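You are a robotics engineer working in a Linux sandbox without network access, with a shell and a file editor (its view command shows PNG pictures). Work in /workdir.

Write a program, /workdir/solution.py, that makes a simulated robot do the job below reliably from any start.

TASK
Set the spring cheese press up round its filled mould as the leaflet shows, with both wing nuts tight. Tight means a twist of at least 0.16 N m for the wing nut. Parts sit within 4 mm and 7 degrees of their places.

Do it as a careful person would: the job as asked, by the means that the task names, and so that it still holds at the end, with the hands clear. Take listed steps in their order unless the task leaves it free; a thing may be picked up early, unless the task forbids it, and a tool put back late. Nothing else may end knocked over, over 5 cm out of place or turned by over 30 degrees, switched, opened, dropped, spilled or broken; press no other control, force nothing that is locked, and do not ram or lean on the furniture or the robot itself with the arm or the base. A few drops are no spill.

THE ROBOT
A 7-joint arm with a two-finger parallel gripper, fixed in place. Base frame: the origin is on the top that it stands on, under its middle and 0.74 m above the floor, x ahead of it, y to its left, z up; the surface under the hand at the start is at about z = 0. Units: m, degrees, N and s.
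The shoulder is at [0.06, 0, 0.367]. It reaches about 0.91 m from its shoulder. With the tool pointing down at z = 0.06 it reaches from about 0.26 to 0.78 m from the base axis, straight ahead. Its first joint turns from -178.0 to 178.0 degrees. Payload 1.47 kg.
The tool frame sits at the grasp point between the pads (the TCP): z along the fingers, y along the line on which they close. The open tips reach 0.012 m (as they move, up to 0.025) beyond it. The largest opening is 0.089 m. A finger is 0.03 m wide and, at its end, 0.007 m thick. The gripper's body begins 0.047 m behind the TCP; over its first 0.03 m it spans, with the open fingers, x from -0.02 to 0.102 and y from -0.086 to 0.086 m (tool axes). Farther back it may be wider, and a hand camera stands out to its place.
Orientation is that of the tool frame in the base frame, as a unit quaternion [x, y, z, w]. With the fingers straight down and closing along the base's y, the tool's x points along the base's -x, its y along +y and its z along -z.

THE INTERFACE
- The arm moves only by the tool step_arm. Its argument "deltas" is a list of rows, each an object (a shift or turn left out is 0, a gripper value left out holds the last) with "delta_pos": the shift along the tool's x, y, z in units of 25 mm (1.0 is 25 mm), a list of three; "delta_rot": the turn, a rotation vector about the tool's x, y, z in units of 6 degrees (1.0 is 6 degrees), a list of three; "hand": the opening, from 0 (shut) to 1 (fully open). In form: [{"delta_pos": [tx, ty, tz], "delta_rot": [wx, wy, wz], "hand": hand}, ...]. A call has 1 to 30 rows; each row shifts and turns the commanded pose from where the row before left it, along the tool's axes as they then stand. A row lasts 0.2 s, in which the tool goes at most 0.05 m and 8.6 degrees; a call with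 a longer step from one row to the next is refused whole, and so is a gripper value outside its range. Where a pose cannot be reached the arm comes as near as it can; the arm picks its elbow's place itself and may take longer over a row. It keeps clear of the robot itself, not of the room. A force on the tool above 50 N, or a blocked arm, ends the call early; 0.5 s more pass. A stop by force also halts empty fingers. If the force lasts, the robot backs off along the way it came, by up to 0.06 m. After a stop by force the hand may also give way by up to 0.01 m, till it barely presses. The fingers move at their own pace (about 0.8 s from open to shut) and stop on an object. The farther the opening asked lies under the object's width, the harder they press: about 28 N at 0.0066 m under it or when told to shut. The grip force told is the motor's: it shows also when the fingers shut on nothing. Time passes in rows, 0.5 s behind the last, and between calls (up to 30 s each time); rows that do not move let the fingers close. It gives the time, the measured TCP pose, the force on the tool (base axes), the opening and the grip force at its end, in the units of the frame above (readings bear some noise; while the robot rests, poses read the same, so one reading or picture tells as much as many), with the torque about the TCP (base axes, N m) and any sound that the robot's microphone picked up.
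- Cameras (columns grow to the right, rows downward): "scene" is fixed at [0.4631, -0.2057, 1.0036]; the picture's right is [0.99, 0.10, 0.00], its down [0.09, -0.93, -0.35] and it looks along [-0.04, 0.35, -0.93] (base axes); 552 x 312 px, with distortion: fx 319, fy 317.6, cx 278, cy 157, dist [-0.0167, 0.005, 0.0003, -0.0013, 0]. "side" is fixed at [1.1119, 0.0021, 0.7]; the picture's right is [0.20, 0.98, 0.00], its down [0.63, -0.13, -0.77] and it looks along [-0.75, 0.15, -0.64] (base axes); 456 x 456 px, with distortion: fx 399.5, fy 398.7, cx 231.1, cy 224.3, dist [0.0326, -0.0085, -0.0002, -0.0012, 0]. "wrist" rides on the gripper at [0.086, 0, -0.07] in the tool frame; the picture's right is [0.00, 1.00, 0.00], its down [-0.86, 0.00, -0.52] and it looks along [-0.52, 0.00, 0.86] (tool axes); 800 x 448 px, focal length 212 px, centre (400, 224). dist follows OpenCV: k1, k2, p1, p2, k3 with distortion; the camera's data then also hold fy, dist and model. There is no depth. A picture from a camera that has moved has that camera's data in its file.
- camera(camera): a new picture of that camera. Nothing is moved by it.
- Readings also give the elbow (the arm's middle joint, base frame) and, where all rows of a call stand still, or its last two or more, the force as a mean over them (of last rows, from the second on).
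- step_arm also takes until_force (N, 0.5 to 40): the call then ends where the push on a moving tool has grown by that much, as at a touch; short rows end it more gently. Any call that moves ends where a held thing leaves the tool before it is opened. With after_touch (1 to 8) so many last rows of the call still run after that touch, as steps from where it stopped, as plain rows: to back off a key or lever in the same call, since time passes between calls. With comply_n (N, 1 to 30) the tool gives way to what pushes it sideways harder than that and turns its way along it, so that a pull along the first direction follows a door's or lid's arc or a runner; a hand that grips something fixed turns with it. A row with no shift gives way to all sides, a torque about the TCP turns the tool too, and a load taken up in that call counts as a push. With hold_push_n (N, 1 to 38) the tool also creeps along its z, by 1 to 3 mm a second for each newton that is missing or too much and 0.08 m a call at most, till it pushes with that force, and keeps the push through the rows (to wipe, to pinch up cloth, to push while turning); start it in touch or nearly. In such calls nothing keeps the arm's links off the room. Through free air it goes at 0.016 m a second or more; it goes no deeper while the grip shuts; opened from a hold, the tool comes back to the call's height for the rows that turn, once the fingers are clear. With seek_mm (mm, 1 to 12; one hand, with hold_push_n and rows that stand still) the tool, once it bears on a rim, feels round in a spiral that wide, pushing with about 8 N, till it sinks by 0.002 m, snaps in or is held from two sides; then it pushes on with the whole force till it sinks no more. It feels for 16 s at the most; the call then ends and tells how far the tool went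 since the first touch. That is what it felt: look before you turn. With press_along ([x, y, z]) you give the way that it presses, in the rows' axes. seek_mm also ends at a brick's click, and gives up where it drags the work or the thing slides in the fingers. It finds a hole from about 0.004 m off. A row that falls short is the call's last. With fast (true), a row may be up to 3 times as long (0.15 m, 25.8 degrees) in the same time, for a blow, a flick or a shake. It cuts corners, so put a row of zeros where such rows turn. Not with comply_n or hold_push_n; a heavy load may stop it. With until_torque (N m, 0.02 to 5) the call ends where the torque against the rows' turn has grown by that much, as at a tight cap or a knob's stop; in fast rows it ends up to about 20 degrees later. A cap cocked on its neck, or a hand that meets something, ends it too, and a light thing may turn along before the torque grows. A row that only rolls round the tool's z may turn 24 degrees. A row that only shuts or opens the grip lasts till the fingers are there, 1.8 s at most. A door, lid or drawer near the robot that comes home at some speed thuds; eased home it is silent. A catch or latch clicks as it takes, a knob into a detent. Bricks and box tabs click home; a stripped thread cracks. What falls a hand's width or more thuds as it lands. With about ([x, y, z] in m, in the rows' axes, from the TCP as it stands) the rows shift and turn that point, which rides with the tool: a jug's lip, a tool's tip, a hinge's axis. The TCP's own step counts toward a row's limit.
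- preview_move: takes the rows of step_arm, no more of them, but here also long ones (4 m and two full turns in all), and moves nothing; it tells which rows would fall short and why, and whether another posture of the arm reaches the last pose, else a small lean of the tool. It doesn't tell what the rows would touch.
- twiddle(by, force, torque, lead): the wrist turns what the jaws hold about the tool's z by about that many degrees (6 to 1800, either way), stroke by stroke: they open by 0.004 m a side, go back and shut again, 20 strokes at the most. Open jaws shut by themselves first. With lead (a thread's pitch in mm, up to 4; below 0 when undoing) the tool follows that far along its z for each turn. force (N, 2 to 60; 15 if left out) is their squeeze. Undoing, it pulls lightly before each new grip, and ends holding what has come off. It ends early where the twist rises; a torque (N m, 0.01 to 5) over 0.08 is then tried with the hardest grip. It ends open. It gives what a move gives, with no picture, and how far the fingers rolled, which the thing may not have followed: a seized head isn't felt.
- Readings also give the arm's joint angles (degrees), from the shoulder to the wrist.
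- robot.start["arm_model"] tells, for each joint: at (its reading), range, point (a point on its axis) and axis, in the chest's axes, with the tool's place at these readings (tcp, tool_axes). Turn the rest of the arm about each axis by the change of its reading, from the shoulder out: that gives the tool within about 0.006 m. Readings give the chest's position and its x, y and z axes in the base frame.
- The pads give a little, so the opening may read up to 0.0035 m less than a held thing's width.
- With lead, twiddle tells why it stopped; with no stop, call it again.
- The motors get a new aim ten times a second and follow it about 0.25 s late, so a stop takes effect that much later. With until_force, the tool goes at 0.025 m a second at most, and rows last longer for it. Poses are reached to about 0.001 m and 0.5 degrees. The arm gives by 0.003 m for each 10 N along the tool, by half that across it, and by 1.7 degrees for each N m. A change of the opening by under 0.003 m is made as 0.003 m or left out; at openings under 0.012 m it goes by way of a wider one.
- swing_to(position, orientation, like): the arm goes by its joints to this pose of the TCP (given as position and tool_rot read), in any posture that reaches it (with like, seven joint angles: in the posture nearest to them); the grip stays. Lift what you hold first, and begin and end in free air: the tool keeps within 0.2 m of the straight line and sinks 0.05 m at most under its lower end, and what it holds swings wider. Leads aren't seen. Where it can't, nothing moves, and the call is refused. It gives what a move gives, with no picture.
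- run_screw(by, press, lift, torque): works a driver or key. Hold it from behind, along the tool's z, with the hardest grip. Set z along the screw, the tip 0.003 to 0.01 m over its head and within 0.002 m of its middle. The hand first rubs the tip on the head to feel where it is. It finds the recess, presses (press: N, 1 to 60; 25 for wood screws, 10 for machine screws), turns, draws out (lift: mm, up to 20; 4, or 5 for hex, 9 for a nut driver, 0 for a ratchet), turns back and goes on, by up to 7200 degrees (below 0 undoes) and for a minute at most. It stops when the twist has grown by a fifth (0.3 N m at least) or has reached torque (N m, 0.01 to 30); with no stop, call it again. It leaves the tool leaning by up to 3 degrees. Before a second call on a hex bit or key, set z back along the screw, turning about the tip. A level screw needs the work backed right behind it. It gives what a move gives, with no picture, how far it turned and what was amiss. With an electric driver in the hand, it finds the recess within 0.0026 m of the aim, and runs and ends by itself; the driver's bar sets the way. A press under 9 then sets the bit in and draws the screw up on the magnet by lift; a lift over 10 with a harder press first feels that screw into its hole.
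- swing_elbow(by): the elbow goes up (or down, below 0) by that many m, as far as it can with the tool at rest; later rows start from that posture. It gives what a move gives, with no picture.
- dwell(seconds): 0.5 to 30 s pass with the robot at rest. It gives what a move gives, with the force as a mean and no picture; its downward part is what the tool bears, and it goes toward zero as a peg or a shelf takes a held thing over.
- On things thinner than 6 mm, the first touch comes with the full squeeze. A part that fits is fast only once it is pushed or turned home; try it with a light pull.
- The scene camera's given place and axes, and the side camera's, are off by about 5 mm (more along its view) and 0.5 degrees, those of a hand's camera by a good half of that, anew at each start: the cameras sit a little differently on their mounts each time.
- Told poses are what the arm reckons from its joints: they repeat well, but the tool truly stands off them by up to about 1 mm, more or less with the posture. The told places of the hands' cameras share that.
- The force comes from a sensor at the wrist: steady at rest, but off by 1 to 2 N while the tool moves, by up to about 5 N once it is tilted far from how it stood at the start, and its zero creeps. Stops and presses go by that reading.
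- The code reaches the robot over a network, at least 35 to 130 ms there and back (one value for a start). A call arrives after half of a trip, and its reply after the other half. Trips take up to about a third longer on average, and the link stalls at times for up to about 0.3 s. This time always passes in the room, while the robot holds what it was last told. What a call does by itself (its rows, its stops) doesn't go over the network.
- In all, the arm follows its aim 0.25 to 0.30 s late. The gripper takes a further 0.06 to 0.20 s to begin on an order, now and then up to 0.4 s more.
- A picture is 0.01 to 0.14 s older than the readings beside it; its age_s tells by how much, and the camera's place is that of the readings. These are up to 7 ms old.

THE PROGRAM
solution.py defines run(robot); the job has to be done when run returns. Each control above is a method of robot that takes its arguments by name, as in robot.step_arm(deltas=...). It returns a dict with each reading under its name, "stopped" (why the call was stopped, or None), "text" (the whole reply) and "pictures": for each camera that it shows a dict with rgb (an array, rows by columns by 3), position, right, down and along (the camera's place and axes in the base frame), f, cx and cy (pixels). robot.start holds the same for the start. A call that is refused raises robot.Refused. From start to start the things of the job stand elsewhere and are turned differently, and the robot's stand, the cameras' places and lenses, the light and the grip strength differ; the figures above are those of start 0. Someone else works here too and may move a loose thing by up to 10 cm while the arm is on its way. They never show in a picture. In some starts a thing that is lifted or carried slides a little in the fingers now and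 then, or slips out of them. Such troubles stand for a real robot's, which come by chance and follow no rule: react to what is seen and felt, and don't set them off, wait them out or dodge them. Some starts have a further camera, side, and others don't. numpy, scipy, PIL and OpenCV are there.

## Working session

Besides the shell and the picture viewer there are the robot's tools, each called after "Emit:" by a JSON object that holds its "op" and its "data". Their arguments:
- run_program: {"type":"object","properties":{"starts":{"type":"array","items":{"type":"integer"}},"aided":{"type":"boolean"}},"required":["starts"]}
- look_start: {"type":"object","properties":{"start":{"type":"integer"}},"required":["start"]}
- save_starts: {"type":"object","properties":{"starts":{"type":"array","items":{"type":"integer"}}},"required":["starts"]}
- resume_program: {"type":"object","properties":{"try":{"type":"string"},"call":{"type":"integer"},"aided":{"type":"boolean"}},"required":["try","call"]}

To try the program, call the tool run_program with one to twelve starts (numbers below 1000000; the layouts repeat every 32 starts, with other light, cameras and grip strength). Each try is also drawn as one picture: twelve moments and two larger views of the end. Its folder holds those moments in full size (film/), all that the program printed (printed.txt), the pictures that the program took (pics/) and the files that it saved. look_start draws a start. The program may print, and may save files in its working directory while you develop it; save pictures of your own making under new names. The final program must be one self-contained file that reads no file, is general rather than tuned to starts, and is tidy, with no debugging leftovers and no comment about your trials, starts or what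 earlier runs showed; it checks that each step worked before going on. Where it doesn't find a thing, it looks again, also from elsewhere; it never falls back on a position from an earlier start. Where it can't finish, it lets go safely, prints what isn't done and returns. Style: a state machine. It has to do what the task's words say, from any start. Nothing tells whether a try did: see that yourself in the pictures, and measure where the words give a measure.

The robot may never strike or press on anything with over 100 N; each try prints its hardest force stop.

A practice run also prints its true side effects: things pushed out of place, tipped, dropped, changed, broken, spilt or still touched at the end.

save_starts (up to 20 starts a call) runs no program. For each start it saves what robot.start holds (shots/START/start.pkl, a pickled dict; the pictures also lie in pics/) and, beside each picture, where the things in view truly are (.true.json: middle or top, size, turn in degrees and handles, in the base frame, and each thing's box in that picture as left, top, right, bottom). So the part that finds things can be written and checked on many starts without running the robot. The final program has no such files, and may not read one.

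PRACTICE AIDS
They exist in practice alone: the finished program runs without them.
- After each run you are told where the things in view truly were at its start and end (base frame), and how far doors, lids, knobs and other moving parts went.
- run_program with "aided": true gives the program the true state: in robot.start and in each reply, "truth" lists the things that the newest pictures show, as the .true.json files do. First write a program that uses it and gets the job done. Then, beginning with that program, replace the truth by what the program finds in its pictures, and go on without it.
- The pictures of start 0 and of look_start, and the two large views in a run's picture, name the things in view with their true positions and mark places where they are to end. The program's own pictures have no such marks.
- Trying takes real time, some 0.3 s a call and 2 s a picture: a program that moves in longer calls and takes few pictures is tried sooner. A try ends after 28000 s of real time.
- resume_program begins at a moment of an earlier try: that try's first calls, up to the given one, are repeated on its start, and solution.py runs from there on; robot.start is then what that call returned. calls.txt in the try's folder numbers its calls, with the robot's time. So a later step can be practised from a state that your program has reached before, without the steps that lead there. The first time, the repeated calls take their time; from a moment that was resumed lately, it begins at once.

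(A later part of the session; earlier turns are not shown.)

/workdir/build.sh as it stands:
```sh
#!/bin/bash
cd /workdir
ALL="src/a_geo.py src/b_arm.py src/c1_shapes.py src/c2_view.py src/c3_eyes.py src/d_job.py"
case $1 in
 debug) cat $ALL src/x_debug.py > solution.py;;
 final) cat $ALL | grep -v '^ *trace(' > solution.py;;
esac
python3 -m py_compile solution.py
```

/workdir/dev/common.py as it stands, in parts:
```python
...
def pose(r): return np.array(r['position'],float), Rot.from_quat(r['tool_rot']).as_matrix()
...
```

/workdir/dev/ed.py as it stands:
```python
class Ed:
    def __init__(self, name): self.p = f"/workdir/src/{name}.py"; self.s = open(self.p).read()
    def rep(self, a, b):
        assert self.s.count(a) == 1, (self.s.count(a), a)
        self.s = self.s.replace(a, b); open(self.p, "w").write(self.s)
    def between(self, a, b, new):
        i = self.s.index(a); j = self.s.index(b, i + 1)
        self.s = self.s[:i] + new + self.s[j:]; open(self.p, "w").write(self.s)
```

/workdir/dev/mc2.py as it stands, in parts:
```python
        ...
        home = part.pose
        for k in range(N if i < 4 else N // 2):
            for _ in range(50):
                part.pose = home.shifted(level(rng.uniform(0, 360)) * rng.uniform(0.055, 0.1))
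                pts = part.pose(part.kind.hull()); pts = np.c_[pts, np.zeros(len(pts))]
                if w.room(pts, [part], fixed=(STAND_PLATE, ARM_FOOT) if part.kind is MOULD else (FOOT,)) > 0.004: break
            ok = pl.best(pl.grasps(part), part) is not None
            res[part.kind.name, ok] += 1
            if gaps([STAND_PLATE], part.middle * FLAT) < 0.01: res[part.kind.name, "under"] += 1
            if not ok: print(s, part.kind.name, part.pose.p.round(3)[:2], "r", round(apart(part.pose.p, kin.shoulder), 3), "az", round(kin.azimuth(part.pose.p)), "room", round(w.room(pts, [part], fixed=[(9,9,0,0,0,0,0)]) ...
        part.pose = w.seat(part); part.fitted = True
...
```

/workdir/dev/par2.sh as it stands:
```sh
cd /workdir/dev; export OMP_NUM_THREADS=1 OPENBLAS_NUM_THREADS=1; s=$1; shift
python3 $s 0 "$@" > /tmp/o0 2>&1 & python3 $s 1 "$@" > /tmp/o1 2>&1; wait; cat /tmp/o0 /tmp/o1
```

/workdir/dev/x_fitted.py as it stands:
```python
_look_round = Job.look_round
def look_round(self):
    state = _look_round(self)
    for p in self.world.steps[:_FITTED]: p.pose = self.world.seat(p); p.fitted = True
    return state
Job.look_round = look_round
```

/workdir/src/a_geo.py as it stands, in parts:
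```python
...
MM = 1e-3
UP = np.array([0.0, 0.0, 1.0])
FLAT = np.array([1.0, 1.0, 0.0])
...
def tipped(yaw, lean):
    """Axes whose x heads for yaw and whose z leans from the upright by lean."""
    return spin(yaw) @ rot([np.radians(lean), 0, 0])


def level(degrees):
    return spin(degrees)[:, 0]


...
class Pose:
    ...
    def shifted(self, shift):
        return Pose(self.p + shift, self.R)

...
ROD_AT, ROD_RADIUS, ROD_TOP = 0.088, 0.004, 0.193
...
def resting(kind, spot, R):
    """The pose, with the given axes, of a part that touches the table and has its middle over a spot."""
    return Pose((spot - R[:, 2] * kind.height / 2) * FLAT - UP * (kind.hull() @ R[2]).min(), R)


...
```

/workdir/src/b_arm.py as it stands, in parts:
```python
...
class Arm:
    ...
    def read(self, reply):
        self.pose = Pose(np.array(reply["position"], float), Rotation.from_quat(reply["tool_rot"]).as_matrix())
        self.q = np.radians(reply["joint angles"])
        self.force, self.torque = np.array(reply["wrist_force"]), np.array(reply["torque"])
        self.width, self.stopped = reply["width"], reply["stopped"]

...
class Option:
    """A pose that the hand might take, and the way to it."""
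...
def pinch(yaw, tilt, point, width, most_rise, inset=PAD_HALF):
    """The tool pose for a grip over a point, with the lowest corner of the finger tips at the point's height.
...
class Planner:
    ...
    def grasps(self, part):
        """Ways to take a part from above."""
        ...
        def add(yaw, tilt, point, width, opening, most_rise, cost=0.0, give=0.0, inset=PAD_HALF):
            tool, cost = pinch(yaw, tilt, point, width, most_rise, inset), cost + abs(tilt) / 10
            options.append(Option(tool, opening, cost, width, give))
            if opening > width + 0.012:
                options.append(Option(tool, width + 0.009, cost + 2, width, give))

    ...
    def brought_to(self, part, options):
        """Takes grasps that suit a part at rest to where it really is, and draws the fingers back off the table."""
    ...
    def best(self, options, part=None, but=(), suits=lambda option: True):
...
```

Emit:
{"op": "run_program", "data": {"starts": [368,369,370,371,372,373,374,375,376,377,378,379], "aided": true}}

```text
start 368: the program ran to its end; ended at 931 s after 513 calls; force stops 0; side effects: none; picture: runs/058_start368/film.png
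truly, at the start (base frame, m): press base middle [0.3, 0.23, 0.096], turned 0.0 degrees; drip dish middle [0.233, 0.032, 0.01], turned 88.0 degrees; filled cheese mould middle [0.059, 0.32, 0.036], turned 36.0 degrees; cheese follower middle [0.69, 0.184, 0.022], turned 10.0 degrees; cross bar middle [0.48, 0.22, 0.009], turned 98.0 degrees; press spring middle [0.416, -0.001, 0.014], turned -65.0 degrees; thrust collar middle [0.508, 0.038, 0.005], turned -106.0 degrees; press spring middle [0.319, -0.014, 0.014], turned 82.0 degrees; thrust collar middle [0.592, 0.326, 0.005], turned 160.0 degrees; wing nut middle [0.254, 0.36, 0.008], turned -48.0 degrees; wing nut middle [0.611, 0.055, 0.008], turned -102.0 degrees; cheese press leaflet middle [0.338, 0.514, 0.133], turned 3.0 degrees
truly, at the end (base frame, m): press base middle [0.3, 0.229, 0.096], turned 0.0 degrees; drip dish middle [0.3, 0.231, 0.042], turned 60.0 degrees; filled cheese mould middle [0.3, 0.23, 0.071], turned 6.0 degrees; cheese follower middle [0.3, 0.231, 0.103], turned 22.0 degrees; cross bar middle [0.299, 0.23, 0.134], turned 0.0 degrees; press spring middle [0.388, 0.23, 0.157], turned 21.0 degrees; thrust collar middle [0.388, 0.229, 0.176], turned 66.0 degrees; press spring middle [0.212, 0.23, 0.157], turned 169.0 degrees; thrust collar middle [0.212, 0.229, 0.175], turned -139.0 degrees; wing nut middle [0.212, 0.229, 0.191], turned -89.0 degrees; wing nut middle [0.388, 0.229, 0.191], turned -82.0 degrees; cheese press leaflet middle [0.338, 0.514, 0.133], turned 3.0 degrees
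approach: the mould is not where it was
carry: the held thing left the tool; the commanded pose is now the measured one
The press is set up, and both wing nuts are tight.

start 369: the program ran to its end; ended at 761 s after 436 calls; force stops 0; side effects: none; picture: runs/058_start369/film.png
truly, at the start (base frame, m): press base middle [0.519, 0.301, 0.096], turned -4.0 degrees; drip dish middle [0.254, 0.17, 0.01], turned -35.0 degrees; filled cheese mould middle [0.192, 0.364, 0.036], turned -80.0 degrees; cheese follower middle [0.758, 0.301, 0.022], turned -167.0 degrees; cross bar middle [0.456, 0.148, 0.009], turned -2.0 degrees; press spring middle [0.637, 0.135, 0.014], turned 25.0 degrees; thrust collar middle [0.707, 0.201, 0.005], turned 108.0 degrees; press spring middle [0.859, 0.22, 0.014], turned -111.0 degrees; thrust collar middle [0.685, 0.113, 0.005], turned -103.0 degrees; wing nut middle [0.589, 0.058, 0.008], turned -58.0 degrees; wing nut middle [0.457, 0.045, 0.008], turned -169.0 degrees
truly, at the end (base frame, m): press base middle [0.519, 0.3, 0.096], turned -4.0 degrees; drip dish middle [0.519, 0.301, 0.042], turned -69.0 degrees; filled cheese mould middle [0.519, 0.301, 0.071], turned -99.0 degrees; cheese follower middle [0.52, 0.3, 0.103], turned -111.0 degrees; cross bar middle [0.519, 0.301, 0.134], turned -4.0 degrees; press spring middle [0.432, 0.306, 0.157], turned 110.0 degrees; thrust collar middle [0.607, 0.293, 0.176], turned 163.0 degrees; press spring middle [0.607, 0.293, 0.157], turned -40.0 degrees; thrust collar middle [0.431, 0.305, 0.175], turned -31.0 degrees; wing nut middle [0.431, 0.306, 0.191], turned 95.0 degrees; wing nut middle [0.607, 0.294, 0.191], turned -85.0 degrees; cheese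 press leaflet middle [0.542, 0.522, 0.133], turned -1.0 degrees
The press is set up, and both wing nuts are tight.

start 370: the program ran to its end; ended at 806 s after 466 calls; force stops 0; side effects: none; picture: runs/058_start370/film.png
truly, at the start (base frame, m): press base middle [0.45, 0.13, 0.096], turned 0.0 degrees; drip dish middle [0.228, 0.049, 0.01], turned 9.0 degrees; filled cheese mould middle [0.153, 0.295, 0.036], turned -34.0 degrees; cheese follower middle [0.74, 0.155, 0.022], turned -27.0 degrees; cross bar middle [0.401, -0.099, 0.009], turned 66.0 degrees; press spring middle [0.598, 0.158, 0.014], turned 145.0 degrees; thrust collar middle [0.493, 0.0, 0.005], turned -127.0 degrees; press spring middle [0.616, 0.11, 0.014], turned -47.0 degrees; thrust collar middle [0.625, 0.23, 0.005], turned -76.0 degrees; wing nut middle [0.771, 0.03, 0.008], turned -59.0 degrees; wing nut middle [0.55, -0.078, 0.008], turned -138.0 degrees
truly, at the end (base frame, m): press base middle [0.448, 0.129, 0.096], turned -1.0 degrees; drip dish middle [0.448, 0.13, 0.042], turned -7.0 degrees; filled cheese mould middle [0.448, 0.129, 0.071], turned -80.0 degrees; cheese follower middle [0.448, 0.129, 0.103], turned 17.0 degrees; cross bar middle [0.448, 0.129, 0.134], turned -2.0 degrees; press spring middle [0.36, 0.131, 0.157], turned -112.0 degrees; thrust collar middle [0.535, 0.127, 0.176], turned -38.0 degrees; press spring middle [0.535, 0.127, 0.157], turned 108.0 degrees; thrust collar middle [0.359, 0.132, 0.175], turned 71.0 degrees; wing nut middle [0.36, 0.131, 0.191], turned -83.0 degrees; wing nut middle [0.535, 0.127, 0.191], turned -96.0 degrees; cheese press leaflet middle [0.461, 0.372, 0.133], turned 0.0 degrees
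approach: the drip dish is not where it was
The press is set up, and both wing nuts are tight.

start 371: the program ran to its end; ended at 977 s after 488 calls; force stops 0; side effects: none; picture: runs/058_start371/film.png
truly, at the start (base frame, m): press base middle [0.262, 0.429, 0.096], turned 65.0 degrees; drip dish middle [0.203, 0.155, 0.01], turned 51.0 degrees; filled cheese mould middle [0.074, 0.32, 0.036], turned -8.0 degrees; cheese follower middle [0.409, 0.699, 0.022], turned -29.0 degrees; cross bar middle [0.437, 0.197, 0.009], turned -38.0 degrees; press spring middle [0.632, 0.337, 0.014], turned 92.0 degrees; thrust collar middle [0.64, 0.389, 0.005], turned 91.0 degrees; press spring middle [0.336, 0.59, 0.014], turned -76.0 degrees; thrust collar middle [0.462, 0.301, 0.005], turned -167.0 degrees; wing nut middle [0.557, 0.603, 0.008], turned 146.0 degrees; wing nut middle [0.506, 0.241, 0.008], turned -83.0 degrees; cheese press leaflet middle [0.122, 0.643, 0.133], turned 45.0 degrees
truly, at the end (base frame, m): press base middle [0.263, 0.429, 0.096], turned 65.0 degrees; drip dish middle [0.263, 0.428, 0.042], turned -9.0 degrees; filled cheese mould middle [0.262, 0.429, 0.071], turned -98.0 degrees; cheese follower middle [0.262, 0.43, 0.103], turned -114.0 degrees; cross bar middle [0.263, 0.43, 0.134], turned 65.0 degrees; press spring middle [0.3, 0.51, 0.157], turned -4.0 degrees; thrust collar middle [0.3, 0.509, 0.175], turned -131.0 degrees; press spring middle [0.226, 0.35, 0.157], turned -118.0 degrees; thrust collar middle [0.226, 0.349, 0.175], turned -100.0 degrees; wing nut middle [0.554, 0.599, 0.011], turned 160.0 degrees; wing nut middle [0.3, 0.509, 0.198], turned -144.0 degrees
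carry: the mould has slipped
approach: the spring is not where it was
pick: stopped in row 2: the held thing left the tool; the commanded pose is now the measured one
plan: there is no room to take the wing nut
plan: there is no room to take the wing nut
plan: there is no room to take the wing nut
plan: there is no room to take the wing nut
plan: there is no room to take the wing nut
plan: there is no room to take the wing nut
plan: there is no room to take the wing nut
plan: there is no room to take the wing nut
plan: the wing nut cannot be taken the right way
plan: there is no room to take the wing nut
plan: there is no room to take the wing nut
plan: there is no room to take the wing nut
Not done: wing nut not fitted, wing nut not tight, wing nut not tight

start 372: the program ran to its end; ended at 936 s after 499 calls; force stops 0; side effects: none; picture: runs/058_start372/film.png
truly, at the start (base frame, m): press base middle [0.427, -0.039, 0.096], turned -45.0 degrees; drip dish middle [0.2, 0.126, 0.01], turned -42.0 degrees; filled cheese mould middle [0.314, 0.185, 0.036], turned -145.0 degrees; cheese follower middle [0.716, -0.145, 0.022], turned -44.0 degrees; cross bar middle [0.193, -0.159, 0.009], turned 25.0 degrees; press spring middle [0.618, -0.025, 0.014], turned -21.0 degrees; thrust collar middle [0.532, -0.254, 0.005], turned 65.0 degrees; press spring middle [0.553, 0.059, 0.014], turned 45.0 degrees; thrust collar middle [0.577, -0.12, 0.005], turned -146.0 degrees; wing nut middle [0.439, -0.274, 0.008], turned 81.0 degrees; wing nut middle [0.262, -0.259, 0.008], turned 127.0 degrees
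truly, at the end (base frame, m): press base middle [0.427, -0.039, 0.096], turned -44.0 degrees; drip dish middle [0.427, -0.039, 0.042], turned 34.0 degrees; filled cheese mould middle [0.427, -0.039, 0.071], turned 171.0 degrees; cheese follower middle [0.427, -0.039, 0.103], turned -29.0 degrees; cross bar middle [0.427, -0.039, 0.134], turned 136.0 degrees; press spring middle [0.49, -0.1, 0.157], turned 69.0 degrees; thrust collar middle [0.363, 0.022, 0.175], turned 115.0 degrees; press spring middle [0.364, 0.022, 0.157], turned -159.0 degrees; thrust collar middle [0.489, -0.101, 0.175], turned -41.0 degrees; wing nut middle [0.364, 0.023, 0.191], turned -126.0 degrees; wing nut middle [0.489, -0.101, 0.191], turned 53.0 degrees; cheese press leaflet middle [0.589, 0.205, 0.133], turned -46.0 degrees
approach: there is no clear way for the arm
approach: the arm finds no way there
The press is set up, and both wing nuts are tight.

start 373: the program ran to its end; ended at 809 s after 452 calls; force stops 0; side effects: none; picture: runs/058_start373/film.png
truly, at the start (base frame, m): press base middle [0.254, -0.301, 0.096], turned 107.0 degrees; drip dish middle [0.255, -0.032, 0.01], turned -113.0 degrees; filled cheese mould middle [0.446, 0.003, 0.036], turned 116.0 degrees; cheese follower middle [0.391, -0.516, 0.022], turned -102.0 degrees; cross bar middle [0.056, -0.402, 0.009], turned 81.0 degrees; press spring middle [0.123, -0.529, 0.014], turned 65.0 degrees; thrust collar middle [0.419, -0.602, 0.005], turned 56.0 degrees; press spring middle [0.2, -0.484, 0.014], turned 145.0 degrees; thrust collar middle [0.044, -0.558, 0.005], turned -154.0 degrees; wing nut middle [0.26, -0.509, 0.008], turned 56.0 degrees; wing nut middle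 [0.413, -0.349, 0.008], turned 70.0 degrees
truly, at the end (base frame, m): press base middle [0.251, -0.298, 0.096], turned 105.0 degrees; drip dish middle [0.251, -0.299, 0.042], turned 154.0 degrees; filled cheese mould middle [0.252, -0.298, 0.071], turned 86.0 degrees; cheese follower middle [0.253, -0.298, 0.103], turned -41.0 degrees; cross bar middle [0.252, -0.299, 0.134], turned 106.0 degrees; press spring middle [0.227, -0.214, 0.157], turned 84.0 degrees; thrust collar middle [0.275, -0.383, 0.175], turned 127.0 degrees; press spring middle [0.275, -0.383, 0.157], turned 162.0 degrees; thrust collar middle [0.228, -0.213, 0.175], turned -153.0 degrees; wing nut middle [0.228, -0.213, 0.191], turned 24.0 degrees; wing nut middle [0.275, -0.383, 0.191], turned 24.0 degrees; cheese press leaflet middle [0.562, -0.299, 0.133], turned -88.0 degrees
The press is set up, and both wing nuts are tight.

start 374: the program ran to its end; ended at 816 s after 467 calls; force stops 0; side effects: none; picture: runs/058_start374/film.png
truly, at the start (base frame, m): press base middle [0.32, -0.413, 0.096], turned -84.0 degrees; drip dish middle [0.156, -0.196, 0.01], turned -70.0 degrees; filled cheese mould middle [0.367, -0.156, 0.036], turned 21.0 degrees; cheese follower middle [0.162, -0.585, 0.022], turned -138.0 degrees; cross bar middle [0.167, -0.393, 0.009], turned -95.0 degrees; press spring middle [0.044, -0.385, 0.014], turned -130.0 degrees; thrust collar middle [0.301, -0.589, 0.005], turned -169.0 degrees; press spring middle [0.059, -0.433, 0.014], turned -176.0 degrees; thrust collar middle [0.255, -0.642, 0.005], turned 119.0 degrees; wing nut middle [0.353, -0.65, 0.008], turned -145.0 degrees; wing nut middle [0.295, -0.719, 0.008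], turned 85.0 degrees
truly, at the end (base frame, m): press base middle [0.32, -0.413, 0.096], turned -84.0 degrees; drip dish middle [0.321, -0.413, 0.042], turned -4.0 degrees; filled cheese mould middle [0.32, -0.413, 0.071], turned -78.0 degrees; cheese follower middle [0.32, -0.412, 0.103], turned -131.0 degrees; cross bar middle [0.32, -0.414, 0.134], turned -84.0 degrees; press spring middle [0.31, -0.325, 0.157], turned -34.0 degrees; thrust collar middle [0.329, -0.501, 0.175], turned -105.0 degrees; press spring middle [0.33, -0.5, 0.157], turned -80.0 degrees; thrust collar middle [0.31, -0.325, 0.175], turned -159.0 degrees; wing nut middle [0.329, -0.501, 0.191], turned -167.0 degrees; wing nut middle [0.31, -0.326, 0.191], turned -166.0 degrees; cheese press leaflet middle [0.575, -0.37, 0.133], turned -90.0 degrees
The press is set up, and both wing nuts are tight.

start 375: the program ran to its end; ended at 801 s after 445 calls; force stops 0; side effects: none; picture: runs/058_start375/film.png
truly, at the start (base frame, m): press base middle [0.544, 0.245, 0.096], turned 5.0 degrees; drip dish middle [0.337, 0.11, 0.01], turned -23.0 degrees; filled cheese mould middle [0.268, 0.315, 0.036], turned 132.0 degrees; cheese follower middle [0.755, 0.253, 0.022], turned 113.0 degrees; cross bar middle [0.533, 0.105, 0.009], turned 2.0 degrees; press spring middle [0.756, 0.093, 0.014], turned -98.0 degrees; thrust collar middle [0.57, 0.365, 0.005], turned -82.0 degrees; press spring middle [0.693, 0.121, 0.014], turned -76.0 degrees; thrust collar middle [0.695, 0.06, 0.005], turned -71.0 degrees; wing nut middle [0.584, 0.003, 0.008], turned -163.0 degrees; wing nut middle [0.511, 0.019, 0.008], turned -65.0 degrees
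truly, at the end (base frame, m): press base middle [0.544, 0.245, 0.096], turned 5.0 degrees; drip dish middle [0.545, 0.246, 0.042], turned 27.0 degrees; filled cheese mould middle [0.543, 0.245, 0.071], turned 137.0 degrees; cheese follower middle [0.543, 0.245, 0.103], turned 149.0 degrees; cross bar middle [0.544, 0.245, 0.134], turned 5.0 degrees; press spring middle [0.456, 0.238, 0.157], turned -3.0 degrees; thrust collar middle [0.632, 0.253, 0.175], turned -121.0 degrees; press spring middle [0.631, 0.253, 0.157], turned 28.0 degrees; thrust collar middle [0.456, 0.238, 0.175], turned 28.0 degrees; wing nut middle [0.456, 0.237, 0.191], turned 104.0 degrees; wing nut middle [0.632, 0.252, 0.191], turned -78.0 degrees; cheese press leaflet middle [0.56, 0.505, 0.133], turned -3.0 degrees
The press is set up, and both wing nuts are tight.

start 376: the program ran to its end; ended at 948 s after 431 calls; force stops 0; side effects: none; picture: runs/058_start376/film.png
truly, at the start (base frame, m): press base middle [0.429, 0.197, 0.096], turned -5.0 degrees; drip dish middle [0.192, 0.121, 0.01], turned 26.0 degrees; filled cheese mould middle [0.131, 0.303, 0.036], turned 90.0 degrees; cheese follower middle [0.637, 0.076, 0.022], turned -177.0 degrees; cross bar middle [0.42, -0.023, 0.009], turned 18.0 degrees; press spring middle [0.719, 0.086, 0.014], turned -93.0 degrees; thrust collar middle [0.701, 0.288, 0.005], turned 94.0 degrees; press spring middle [0.799, -0.002, 0.014], turned 99.0 degrees; thrust collar middle [0.451, 0.311, 0.005], turned 78.0 degrees; wing nut middle [0.773, 0.15, 0.008], turned -179.0 degrees; wing nut middle [0.728, -0.032, 0.008], turned 90.0 degrees; cheese press leaflet middle [0.55, 0.454, 0.133], turned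 1.0 degrees
truly, at the end (base frame, m): press base middle [0.429, 0.197, 0.096], turned -5.0 degrees; drip dish middle [0.429, 0.197, 0.042], turned -24.0 degrees; filled cheese mould middle [0.429, 0.198, 0.071], turned 85.0 degrees; cheese follower middle [0.43, 0.198, 0.103], turned -121.0 degrees; cross bar middle [0.429, 0.198, 0.134], turned -5.0 degrees; press spring middle [0.719, 0.086, 0.014], turned -93.0 degrees; thrust collar middle [0.701, 0.288, 0.005], turned 94.0 degrees; press spring middle [0.344, 0.233, 0.046], turned 154.0 degrees; thrust collar middle [0.451, 0.311, 0.005], turned 78.0 degrees; wing nut middle [0.773, 0.15, 0.008], turned -179.0 degrees; wing nut middle [0.728, -0.032, 0.008], turned 90.0 degrees
choose: the spring is not in sight
choose: the spring is not in sight
choose: the spring is not in sight
choose: the spring is not in sight
choose: the spring is not in sight
choose: the spring is not in sight
choose: the spring is not in sight
choose: the spring is not in sight
choose: the spring is not in sight
choose: the spring is not in sight
choose: the spring is not in sight
choose: the spring is not in sight
Not done: spring not fitted, spring not fitted, collar not fitted, collar not fitted, wing nut not fitted, wing nut not fitted, wing nut not tight, wing nut not tight

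start 377: the program ran to its end; ended at 766 s after 437 calls; force stops 0; side effects: none; picture: runs/058_start377/film.png
truly, at the start (base frame, m): press base middle [0.42, 0.273, 0.096], turned 1.0 degrees; drip dish middle [0.178, 0.187, 0.01], turned 4.0 degrees; filled cheese mould middle [0.133, 0.376, 0.036], turned 9.0 degrees; cheese follower middle [0.771, 0.29, 0.022], turned -145.0 degrees; cross bar middle [0.381, 0.133, 0.009], turned 3.0 degrees; press spring middle [0.496, 0.42, 0.014], turned -81.0 degrees; thrust collar middle [0.583, 0.361, 0.005], turned -55.0 degrees; press spring middle [0.707, 0.187, 0.014], turned -150.0 degrees; thrust collar middle [0.648, 0.417, 0.005], turned -48.0 degrees; wing nut middle [0.466, 0.052, 0.008], turned 17.0 degrees; wing nut middle [0.582, 0.31, 0.008], turned -159.0 degrees
truly, at the end (base frame, m): press base middle [0.42, 0.273, 0.096], turned 2.0 degrees; drip dish middle [0.421, 0.273, 0.042], turned -131.0 degrees; filled cheese mould middle [0.42, 0.273, 0.071], turned -20.0 degrees; cheese follower middle [0.421, 0.273, 0.103], turned -69.0 degrees; cross bar middle [0.42, 0.273, 0.134], turned 2.0 degrees; press spring middle [0.508, 0.276, 0.157], turned 101.0 degrees; thrust collar middle [0.508, 0.275, 0.175], turned -65.0 degrees; press spring middle [0.333, 0.27, 0.157], turned -67.0 degrees; thrust collar middle [0.333, 0.27, 0.175], turned 15.0 degrees; wing nut middle [0.508, 0.275, 0.191], turned -77.0 degrees; wing nut middle [0.332, 0.27, 0.191], turned -78.0 degrees; cheese press leaflet middle [0.32, 0.562, 0.133], turned -4.0 degrees
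The press is set up, and both wing nuts are tight.

start 378: the program ran to its end; ended at 778 s after 437 calls; force stops 0; side effects: none; picture: runs/058_start378/film.png
truly, at the start (base frame, m): press base middle [0.402, -0.139, 0.096], turned -46.0 degrees; drip dish middle [0.187, -0.192, 0.01], turned -37.0 degrees; filled cheese mould middle [0.276, 0.075, 0.036], turned 143.0 degrees; cheese follower middle [0.623, -0.383, 0.022], turned -147.0 degrees; cross bar middle [0.271, -0.295, 0.009], turned -115.0 degrees; press spring middle [0.513, -0.075, 0.014], turned 121.0 degrees; thrust collar middle [0.497, -0.286, 0.005], turned -140.0 degrees; press spring middle [0.33, -0.364, 0.014], turned 104.0 degrees; thrust collar middle [0.701, -0.337, 0.005], turned -8.0 degrees; wing nut middle [0.566, -0.295, 0.008], turned 119.0 degrees; wing nut middle [0.65, -0.179, 0.008], turned 26.0 degrees; cheese press leaflet middle [0.595, 0.073, 0.133], turned -44.0 degrees
truly, at the end (base frame, m): press base middle [0.402, -0.139, 0.096], turned -46.0 degrees; drip dish middle [0.402, -0.139, 0.042], turned -23.0 degrees; filled cheese mould middle [0.402, -0.14, 0.071], turned 52.0 degrees; cheese follower middle [0.403, -0.14, 0.103], turned -118.0 degrees; cross bar middle [0.402, -0.139, 0.134], turned -45.0 degrees; press spring middle [0.463, -0.202, 0.157], turned 154.0 degrees; thrust collar middle [0.34, -0.076, 0.175], turned -68.0 degrees; press spring middle [0.34, -0.077, 0.157], turned -115.0 degrees; thrust collar middle [0.463, -0.203, 0.176], turned 67.0 degrees; wing nut middle [0.463, -0.202, 0.191], turned 53.0 degrees; wing nut middle [0.34, -0.076, 0.191], turned 55.0 degrees; cheese press leaflet middle [0.595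, 0.073, 0.133], turned -44.0 degrees
The press is set up, and both wing nuts are tight.

start 379: the program ran to its end; ended at 909 s after 495 calls; force stops 0; side effects: none; picture: runs/058_start379/film.png
truly, at the start (base frame, m): press base middle [0.28, -0.4, 0.096], turned -90.0 degrees; drip dish middle [0.093, -0.241, 0.01], turned -124.0 degrees; filled cheese mould middle [0.345, -0.03, 0.036], turned -143.0 degrees; cheese follower middle [0.357, -0.583, 0.022], turned -64.0 degrees; cross bar middle [0.051, -0.471, 0.009], turned 24.0 degrees; press spring middle [0.434, -0.475, 0.014], turned 1.0 degrees; thrust collar middle [0.371, -0.744, 0.005], turned -40.0 degrees; press spring middle [0.095, -0.568, 0.014], turned 148.0 degrees; thrust collar middle [0.399, -0.428, 0.005], turned -108.0 degrees; wing nut middle [0.412, -0.345, 0.008], turned 69.0 degrees; wing nut middle [0.264, -0.608, 0.008], turned -148.0 degrees
truly, at the end (base frame, m): press base middle [0.279, -0.4, 0.096], turned -90.0 degrees; drip dish middle [0.28, -0.401, 0.042], turned -138.0 degrees; filled cheese mould middle [0.28, -0.4, 0.071], turned 157.0 degrees; cheese follower middle [0.281, -0.401, 0.103], turned -49.0 degrees; cross bar middle [0.279, -0.4, 0.134], turned 90.0 degrees; press spring middle [0.28, -0.489, 0.157], turned -179.0 degrees; thrust collar middle [0.28, -0.488, 0.176], turned 6.0 degrees; press spring middle [0.28, -0.312, 0.157], turned 177.0 degrees; thrust collar middle [0.278, -0.312, 0.175], turned -138.0 degrees; wing nut middle [0.279, -0.312, 0.191], turned -170.0 degrees; wing nut middle [0.279, -0.488, 0.191], turned -179.0 degrees; cheese press leaflet middle [0.561, -0.399, 0.133], turned -89.0 degrees
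carry: the held thing left the tool; the commanded pose is now the measured one
carry: the held thing left the tool; the commanded pose is now the measured one
The press is set up, and both wing nuts are tight.
```

```bash
cd /workdir; python3 dev/summ.py 058 6 | cut -c1-150; python3 dev/nuts.py 058 | head -12; awk '/STATE approach spring/{f=1} f' runs/058_start376/log.txt | grep -v "MOUNT\|CANDID" | cut -c1-210 | head -64
```

```text
058_start368 probes - | maxF (np.float64(7.5), '406.7 carry collar') | torques ['0.25', '0.26']
     76.2 align drip dish: HAND drip dish q 0.23 err [-0.7  2.1  7.4] yaw 0.0 lean 2/10
     83.8 align drip dish: HAND drip dish q 0.24 err [-0.5  0.1  7.5] yaw 0.0 lean 4/10
     95.8 inspect drip dish
     158.0 approach mould: FIT mould q 0.07 err [76.8  8.2 -0. ] yaw 0.0 lean 0/0
     158.0 approach mould: SETBACK the mould is not where it was
     338.7 align spring: HAND spring q 0.47 err [ 0.6 -0.3 -4.1] yaw 0.0 lean 1/0
058_start369 probes win2 | maxF (np.float64(5.5), '456.7 start_thread wing nut') | torques ['0.26', '0.25']
     233.3 approach spring: FIT spring q 0.24 err [ 1.2 -0.7 -0. ] yaw 0.0 lean 0/0
     245.7 align spring: HAND spring q 0.18 err [-0.2  0.5  0.6] yaw 0.0 lean 0/0
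058_start370 probes spr3 | maxF (np.float64(7.1), '521.7 start_thread wing nut') | torques ['0.25', '0.26']
     67.0 approach drip dish: FIT drip dish q 0.08 err [-16.8 -57.2  -0. ] yaw 0.0 lean 0/0
     67.0 approach drip dish: SETBACK the drip dish is not where it was
     664.2 run_down wing nut: FIT wing nut q 0.65 err [-2.1  2.2  0.9] yaw -0.5 lean 0/0
     757.0 run_down wing nut: FIT wing nut q 0.65 err [-1.9  2.5  1.8] yaw -0.8 lean 1/0
058_start371 probes - | maxF (np.float64(5.6), '593.5 start_thread wing nut') | torques []
     83.2 align drip dish: HAND drip dish q 0.48 err [-1.3  3.1 -1.3] yaw 0.0 lean 5/5
     124.6 carry mould: SETBACK the mould has slipped
     330.1 approach spring: FIT spring q 0.00 err [-62.4  84.8   0. ] yaw 0.0 lean 0/0
     330.1 approach spring: SETBACK the spring is not where it was
     490.8 pick wing nut: SETBACK stopped in row 2: the held thing left the tool; the commanded pose is now the measured one
     596.4 plan wing nut: SETBACK there is no room to take the wing nut
058_start372 probes win2 | maxF (np.float64(7.4), '550.3 start_thread wing nut') | torques ['0.24', '0.25']
     9.3 look_round None: leaflet err [-2.4  5.5  0. ] yaw -0.2 lean 0/0
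     65.0 approach drip dish: SETBACK there is no clear way for the arm
     252.7 approach cross bar: SETBACK the arm finds no way there
058_start373 probes - | maxF (np.float64(8.0), '771.4 run_down wing nut') | torques ['0.26', '0.25']
     420.3 relocate wing nut
058_start374 probes - | maxF (np.float64(6.0), '532.9 run_down wing nut') | torques ['0.25', '0.25']
     355.2 relocate wing nut
058_start375 probes win2 | maxF (np.float64(6.3), '419.0 enter wing nut') | torques ['0.25', '0.25']
058_start376 probes spr6 | maxF (np.float64(4.5), '127.5 align mould') | torques []
     219.0 align spring: HAND spring q 0.53 err [ 0.1 -0.4 -4.2] yaw 0.0 lean 2/2
     254.5 check_fit spring: FIT spring q 0.15 err [ -0.6 -26.6 107.4] yaw 0.0 lean 3/180
     254.5 inspect spring
     257.4 inspect spring: FIT spring q 0.10 err [ -1.7 -26.9 110.8] yaw 0.0 lean 3/180
     263.6 inspect spring: FIT spring q 0.17 err [ -4.1 -25.8 114.7] yaw 0.0 lean 1/180
     267.4 inspect spring: FIT spring q 0.15 err [ -2.2 -28.3 112.2] yaw 0.0 lean 5/180
058_start377 probes - | maxF (np.float64(6.1), '483.2 start_thread wing nut') | torques ['0.26', '0.24']
     408.0 relocate wing nut
058_start378 probes spr5 | maxF (np.float64(6.4), '489.5 start_thread wing nut') | torques ['0.24', '0.27']
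     402.1 approach wing nut: FIT wing nut q 0.27 err [ 0.2  0.2 -0.4] yaw -0.2 lean 0/0
058_start379 probes - | maxF (np.float64(6.0), '544.6 start_thread wing nut') | torques ['0.24', '0.25']
     182.6 carry cross bar: SETBACK the held thing left the tool; the commanded pose is now the measured one
     280.2 carry spring: SETBACK the held thing left the tool; the commanded pose is now the measured one
     466.8 relocate wing nut
21 Counter({'up': 21})
0 2 Counter({'up': 21})
2 4 Counter()
4 7 Counter()
7 30 Counter()
[0.041  0.0412 0.0416 0.0417 0.0418]
STATE approach spring
  196.2 set_jaws p [0.4294 0.1985 0.2514] e [0.3 0.5 0.5] [-0.1  0.1 -0. ] F [ 0.2  0.  -0.4] T [0.01 0.03 0.  ] w 0.032 [ 24  -4   5 134   1  49  32]   
  200.0 swing p [ 0.7943 -0.0017  0.1324] e [-0.9  0.3 -0.6] [0.1 0.3 0. ] F [ 0.4 -0.3 -0.8] T [0.04 0.06 0.01] w 0.032 [ 0 61  0 58  0 51  0]   
  PIC 31 
  FIT spring q 0.48 err [ 0.4 -0.8 -0. ] yaw 0.0 lean 0/0
  204.5 follow p [ 0.7952 -0.0027  0.0675] e [0.1 0.1 0.5] [ 0.   0.2 -0. ] F [ 0.4 -0.2 -0.7] T [0.03 0.05 0.01] w 0.032 [ 0 68  0 56  0 46  0]   [('until_force', 8)]
  PIC 32 
  FIT spring q 0.43 err [-0.2  0.4 -0. ] yaw 0.0 lean 0/0
  207.9 follow p [ 0.794  -0.0016  0.0327] e [-0.5 -0.  -0.3] [ 0.   0.2 -0. ] F [ 0.2 -0.3 -0.6] T [0.05 0.03 0.  ] w 0.032 [ 0 73  0 53  0 44  0]   [('until_force', 8)]
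STATE pick spring
  209.1 set_jaws p [ 0.7942 -0.0016  0.033 ] e [-0.3 -0.  -0. ] [ 0.   0.2 -0. ] F [ 0.5 -0.4 -0.4] T [0.06 0.06 0.01] w 0.0152 [ 0 73  0 53  0 44  0]   
  210.1 follow p [ 0.7944 -0.0016  0.0578] e [-0.1 -0.  -0.2] [ 0.   0.2 -0. ] F [ 0.7 -0.2 -0.9] T [0.02 0.1  0.  ] w 0.0152 [ 0 69  0 56  0 45  0]   
STATE carry spring
  211.5 follow p [ 0.7953 -0.0016  0.1415] e [ 0.8 -0.   0.4] [ 0. -0. -0.] F [ 0.6 -0.4 -0.5] T [0.06 0.09 0.01] w 0.0152 [ 0 60  0 59  0 51  0]   
  216.1 swing p [0.3405 0.2001 0.2557] e [-0.9  0.  -0.2] [0.1 0.1 0. ] F [ 0.5 -0.3 -0.2] T [0.05 0.08 0.  ] w 0.0152 [ 31 -23   1 154  12  44 -62]   
STATE align spring
  PIC 33 
  HAND spring q 0.47 err [ 0.1 -0.5 -2.3] yaw 0.0 lean 2/0
  FIT base q 0.61 err [0.1 1.3 0. ] yaw 0.4 lean 0/0
  219.0 follow p [0.3401 0.1999 0.2431] e [-0.7 -0.5  0.3] [ 0.  -0.1 -0. ] F [ 0.2 -0.3 -0.2] T [ 0.03  0.06 -0.01] w 0.0152 [ 32 -22   0 156  14  40 -64]   [('until_force', 8)]
  PIC 34 
  HAND spring q 0.53 err [ 0.1 -0.4 -4.2] yaw 0.0 lean 2/2
  FIT base q 0.59 err [ 0.3  1.9 -0.1] yaw 0.1 lean 0/0
  221.7 follow p [0.3406 0.2012 0.2334] e [0.  0.3 0.3] [ 0.  -0.2  0.1] F [ 0.6 -0.4 -0.2] T [0.05 0.1  0.02] w 0.0152 [ 33 -21  -2 157  17  37 -67]   [('until_force', 8)]
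STATE enter spring
  222.6 follow p [0.3406 0.2009 0.232 ] e [ 0.  -0.  -0.1] [-0.1 -0.2  0.1] F [ 0.5 -0.4 -0.1] T [0.07 0.09 0.01] w 0.0152 [ 33 -21  -2 157  17  37 -67]   
  225.6 follow p [0.3405 0.2009 0.2254] e [0. 0. 0.] [0. 0. 0.] F [ 0.5 -0.4  0.6] T [0.04 0.09 0.02] w 0.0152 [ 33 -20  -2 158  17  36 -68] stopped in row 11: the force on the tool changed by as much as was as
LOWER 0 0 [0.3417 0.2062 0.1893] [ 0.5 -0.4  0.6]
  226.4 follow p [0.3406 0.2009 0.2295] e [0.1 0.  0.1] [0. 0. 0.] F [ 0.5 -0.3 -0.2] T [0.05 0.08 0.02] w 0.0152 [ 33 -21  -2 158  17  36 -68]   
  227.2 follow p [0.3409 0.2021 0.2328] e [ 0.2 -0.1  0.7] [ 0.   0.3 -0. ] F [ 0.3 -0.3 -0.3] T [0.04 0.06 0.01] w 0.0152 [ 33 -21  -2 157  17  37 -67]   
  230.2 follow p [0.3415 0.2026 0.2254] e [0. 0. 0.] [0. 0. 0.] F [ 0.6 -0.2  0.2] T [0.02 0.09 0.02] w 0.0152 [ 33 -19  -2 157  18  36 -68] stopped in row 11: the force on the tool changed by as much as was as
LOWER 1.3 0.0 [0.3424 0.2079 0.1893] [ 0.6 -0.2  0.2]
  231.0 follow p [0.3412 0.2025 0.2294] e [-0.3 -0.1  0. ] [-0.  -0.   0.1] F [ 0.5 -0.4 -0.2] T [0.05 0.09 0.01] w 0.0152 [ 33 -20  -2 157  17  37 -68]   
  231.8 follow p [0.3401 0.1994 0.2318] e [-0.4 -0.2 -0.3] [ 0.3 -0.2  0.1] F [ 0.6 -0.3  0.2] T [0.04 0.1  0.02] w 0.0152 [ 33 -21  -2 158  17  37 -68]   
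  234.8 follow p [0.3399 0.1991 0.2251] e [0. 0. 0.] [0. 0. 0.] F [ 0.  -0.5  0.9] T [0.06 0.11 0.02] w 0.0152 [ 33 -20  -2 158  18  35 -69] stopped in row 11: the force on the tool changed by as much as was as
LOWER 1.3 180.0 [0.3411 0.2047 0.189 ] [ 0.  -0.5  0.9]
  235.6 follow p [0.34   0.1992 0.2293] e [0.1 0.1 0.2] [0. 0. 0.] F [ 0.6 -0.5 -0.1] T [0.08 0.1  0.02] w 0.0152 [ 33 -21  -2 158  18  36 -68]   
  236.4 follow p [0.3411 0.2006 0.232 ] e [-0.5  0.4 -0.1] [-0.1 -0.2 -0. ] F [ 0.4 -0.5 -0.3] T [0.08 0.07 0.01] w 0.0152 [ 33 -21  -2 157  17  37 -67]   
  239.5 follow p [0.3419 0.2009 0.2253] e [0. 0. 0.] [0. 0. 0.] F [ 0.3 -0.5  0.5] T [0.05 0.07 0.02] w 0.0152 [ 33 -20  -2 158  17  35 -68] stopped in row 11: the force on the tool changed by as much as was as
LOWER 1.3 240.0 [0.3431 0.2062 0.1892] [ 0.3 -0.5  0.5]
  240.3 follow p [0.3417 0.2006 0.2292] e [-0.2 -0.3 -0.1] [0. 0. 0.] F [ 0.5 -0.2 -0.2] T [0.03 0.08 0.01] w 0.0152 [ 33 -20  -2 157  17  36 -68]   
  241.1 follow p [0.3391 0.202  0.2325] e [-0.4  0.3  0.4] [ 0.   0.3 -0. ] F [ 0.4 -0.5 -0.3] T [ 0.08  0.05 -0.01] w 0.0152 [ 33 -21  -2 157  17  37 -67]   
  244.1 follow p [0.3397 0.202  0.2254] e [0. 0. 0.] [0. 0. 0.] F [ 0.3 -0.5  0.4] T [0.05 0.08 0.01] w 0.0152 [ 33 -20  -2 158  18  36 -68] stopped in row 11: the force on the tool changed by as much as was as
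LOWER 1.3 60.0 [0.3405 0.2074 0.1893] [ 0.3 -0.5  0.4]
  244.9 follow p [0.3393 0.2019 0.2292] e [-0.4 -0.1 -0.2] [ 0.1 -0.1 -0. ] F [ 0.4 -0.3 -0.2] T [0.06 0.06 0.01] w 0.0152 [ 33 -20  -2 157  17  37 -68]   
  245.7 follow p [0.3408 0.2012 0.2316] e [-0.9 -0.3 -0.5] [-0.1 -0.2  0. ] F [ 0.3 -0.3 -0.3] T [0.05 0.05 0.01] w 0.0152 [ 33 -21  -2 157  17  37 -67]   
  248.7 follow p [0.3413 0.2014 0.2251] e [0. 0. 0.] [0. 0. 0.] F [ 0.3 -0.5  0.5] T [0.06 0.08 0.02] w 0.0152 [ 33 -20  -2 158  17  35 -68] stopped in row 11: the force on the tool changed by as much as was as
LOWER 1.3 300.0 [0.3425 0.2067 0.189 ] [ 0.3 -0.5  0.5]
STATE lower spring
  249.8 follow p [0.3413 0.2016 0.2239] e [0. 0. 0.] [0. 0. 0.] F [ 0.4 -0.3 -0.2] T [0.06 0.09 0.01] w 0.0144 [ 33 -20  -2 158  18  35 -68] stopped in row 3: the force on the tool changed by as much as was ask
  250.9 follow p [0.3421 0.2017 0.2234] e [0. 0. 0.] [0. 0. 0.] F [ 0.2 -0.6  0.7] T [0.05 0.07 0.  ] w 0.0144 [ 33 -19  -2 158  18  35 -68] stopped in row 3: the force on the tool changed by as much as was ask
  252.1 follow p [0.342  0.2015 0.2233] e [0. 0. 0.] [0. 0. 0.] F [0.7 0.  0.7] T [0.04 0.07 0.01] w 0.0144 [ 33 -19  -2 158  18  35 -68] stopped in row 3: the force on the tool changed by as much as was aske  
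  253.3 set_jaws p [0.3409 0.2016 0.2233] e [-1.1  0.1  0. ] [0. 0. 0.] F [ 0.5 -0.4 -0.1] T [0.07 0.08 0.02] w 0.0264 [ 33 -20  -2 158  18  35 -68]   
  254.5 follow p [0.3411 0.2012 0.3035] e [-0.9 -0.3  0.2] [-0.1  0.1  0. ] F [ 0.5 -0.2 -0.2] T [0.03 0.08 0.01] w 0.0264 [ 31 -29  -1 151  13  51 -63]   
STATE check_fit spring
  PIC 35 
  FIT base q 0.65 err [-0.   1.2  0. ] yaw 0.3 lean 0/0
  FIT spring q 0.15 err [ -0.6 -26.6 107.4] yaw 0.0 lean 3/180
STATE inspect spring
  256.3 set_jaws p [0.3413 0.2014 0.3032] e [-0.7 -0.1 -0.1] [-0.1  0.2  0.1] F [ 0.4 -0.5  0. ] T [0.08 0.05 0.01] w 0.0888 [ 31 -29  -1 151  13  51 -63]   
  257.4 swing p [0.3412 0.2052 0.2383] e [-0.  -0.2  0.3] [0.  0.  0.2] F [-0.1 -0.1 -0.3] T [ 0.02  0.01 -0.01] w 0.0888 [ 33 -16   3 149   1  47 -74]   
  PIC 36 
  FIT base q 0.56 err [0.4 1.9 0.1] yaw 0.2 lean 0/0
  FIT spring q 0.10 err [ -1.7 -26.9 110.8] yaw 0.0 lean 3/180
```

```bash
cd /workdir; python3 - <<'E'
import sys; sys.path.insert(0,'dev')
from ed import Ed
b=Ed('b_arm')
b.rep('''                for yaw in range(0, 360, 30) if part.rod else ():    # askew, the jaws turn it as they shut
                    span = max(kind.length, kind.height)
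                    add(yaw, tilt, part.middle * FLAT, span, span + 0.016, 2 * MM, 12, span - 0.012)
''','')
b.rep('''    def righting_grasps(self''','''    def rough_grasps(self, part):
        """Ways to take a nut or a lying spring from any side, just to move it; the jaws turn it as they shut."""
        if not part.rod or part.upright and part.kind.is_round:
            return []
        span = max(part.kind.length, part.kind.height)
        options = [Option(pinch(yaw, tilt, part.middle * FLAT + UP * 2 * MM * part.upright, span, 2 * MM),
                          span + 0.016, 12 + abs(tilt) / 10, span, span - 0.012)
                   for yaw in range(0, 360, 15) for tilt in self.TILTS]
        return self.brought_to(part, options)

    def righting_grasps(self''')
d=Ed('d_job')
d.rep('''            self.grasp = planner.best(planner.grasps(part), part)
''','''            self.grasp = planner.best(planner.grasps(part) + planner.rough_grasps(part), part)
''')
d.rep('''        inside = max(kind.mouth - 6 * MM, kind.seat)
''','''        inside = max(kind.mouth - (12 if kind.mouth == ROD_TOP else 6) * MM, kind.seat)
''')
E
cd dev; python3 - <<'E'
s = open('mc2.py').read()
s = s.replace('''                part.pose = home.shifted(level(rng.uniform(0, 360)) * rng.uniform(0.055, 0.1))
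''','''                part.pose = home.shifted(level(rng.uniform(0, 360)) * rng.uniform(0.0, 0.1))
                part.pose = resting(part.kind, part.middle, tipped(rng.uniform(0, 360), rng.choice(part.kind.leans[:2])))
''').replace("pl.best(pl.grasps(part), part) is not None", "pl.best(pl.grasps(part) + pl.rough_grasps(part), part) is not None").replace("range(N if i < 4 else N // 2)", "range(0 if i < 4 or i in (6, 7) else N)").replace('print(s, part.kind.name, part.pose.p', 'print(s, part.kind.name, round(part.pose.lean), part.pose.p')
open('mc3.py','w').write(s)
E
cd ..; ./build.sh debug; grep -n "490.8" -A3 runs/058_start371/log.txt | cut -c1-150 | head; grep -n " 59[0-9]\.\| 58[0-9]\.\|57[0-9]\." runs/058_start371/calls.txt | tail -12; timeout 560 bash dev/par2.sh mc3.py 8
```

```text
506:  490.8 follow p [0.5574 0.6044 0.0514] e [0. 0. 0.] [0. 0. 0.] F [-0.3  2.3  0.4] T [-0.3  -0.03 -0.1 ] w 0.0303 [ 50  71   1  63   7  16 -11] st
507-SETBACK stopped in row 2: the held thing left the tool; the commanded pose is now the measured one
508-STATE recover wing nut
509-  492.0 rest p [0.5574 0.6044 0.0513] e [ 0.   0.  -0.1] [0. 0. 0.] F [-0.2  2.6  0.2] T [-0.33 -0.02 -0.1 ] w 0.0303 [ 50  71   1  63   7  16 -11
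322:322 583.7 s camera
323:323 585.3 s step_arm
324:324 585.4 s camera
325:325 586.9 s step_arm
326:326 587.7 s step_arm
327:327 590.4 s step_arm
328:328 593.5 s step_arm
329:329 595.4 s step_arm
330:330 596.4 s step_arm
331:331 596.6 s camera
332:332 597.9 s dwell
333:333 598.8 s step_arm
2 spring 0 [0.31 0.14] r 0.289 az 29 room 0.006 plate 0.169 options 14
10 spring 90 [0.44 0.31] r 0.492 az 39 room 0.005 plate 0.319 options 0
28 spring 90 [0.49 0.34] r 0.553 az 39 room 0.009 plate 0.374 options 0
30 spring 90 [0.45 0.21] r 0.448 az 29 room 0.008 plate 0.302 options 0
30 spring 90 [0.46 0.25] r 0.469 az 32 room 0.016 plate 0.309 options 0
30 wing nut 0 [0.57 0.15] r 0.537 az 16 room 0.008 plate 0.425 options 0
[(('spring', False), 5), (('spring', True), 251), (('wing nut', False), 1), (('wing nut', True), 255)] 107
7 spring 90 [0.68 0.4 ] r 0.735 az 33 room 0.036 plate 0.549 options 12
17 spring 90 [0.9 0.2] r 0.859 az 13 room 0.169 plate 0.752 options 88
17 spring 0 [0.91 0.19] r 0.872 az 13 room 0.184 plate 0.767 options 996
17 spring 90 [0.91 0.12] r 0.856 az 8 room 0.185 plate 0.762 options 88
19 wing nut 90 [0.62 0.66] r 0.866 az 50 room 0.245 plate 0.63 options 88
[(('spring', False), 4), (('spring', True), 252), (('wing nut', False), 1), (('wing nut', True), 255)] 96
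```

```bash
cd /workdir; ./build.sh debug; echo "_FITTED = 9" >> solution.py; cat dev/x_fitted.py >> solution.py
```

```text
(no output)
```

Emit:
{"op": "resume_program", "data": {"try": "058_start371", "call": 333, "aided": true}}

```text
start 371: the program ran to its end; ended at 1003 s after 189 calls; force stops 0; side effects: none; picture: runs/059_start371/film.png
truly, at the start (base frame, m): press base middle [0.262, 0.429, 0.096], turned 65.0 degrees; drip dish middle [0.203, 0.155, 0.01], turned 51.0 degrees; filled cheese mould middle [0.074, 0.32, 0.036], turned -8.0 degrees; cheese follower middle [0.409, 0.699, 0.022], turned -29.0 degrees; cross bar middle [0.437, 0.197, 0.009], turned -38.0 degrees; press spring middle [0.632, 0.337, 0.014], turned 92.0 degrees; thrust collar middle [0.64, 0.389, 0.005], turned 91.0 degrees; press spring middle [0.336, 0.59, 0.014], turned -76.0 degrees; thrust collar middle [0.462, 0.301, 0.005], turned -167.0 degrees; wing nut middle [0.557, 0.603, 0.008], turned 146.0 degrees; wing nut middle [0.506, 0.241, 0.008], turned -83.0 degrees; cheese press leaflet middle [0.122, 0.643, 0.133], turned 45.0 degrees
truly, at the end (base frame, m): press base middle [0.263, 0.429, 0.096], turned 65.0 degrees; drip dish middle [0.263, 0.427, 0.042], turned -9.0 degrees; filled cheese mould middle [0.262, 0.429, 0.071], turned -98.0 degrees; cheese follower middle [0.263, 0.429, 0.103], turned -114.0 degrees; cross bar middle [0.264, 0.429, 0.134], turned 65.0 degrees; press spring middle [0.3, 0.509, 0.157], turned -4.0 degrees; thrust collar middle [0.301, 0.509, 0.175], turned -131.0 degrees; press spring middle [0.226, 0.349, 0.157], turned -118.0 degrees; thrust collar middle [0.226, 0.349, 0.175], turned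 -100.0 degrees; wing nut middle [0.226, 0.349, 0.191], turned -12.0 degrees; wing nut middle [0.3, 0.509, 0.191], turned -12.0 degrees; cheese press leaflet middle [0.122, 0.643, 0.133], turned 45.0 degrees
The press is set up, and both wing nuts are tight.
```

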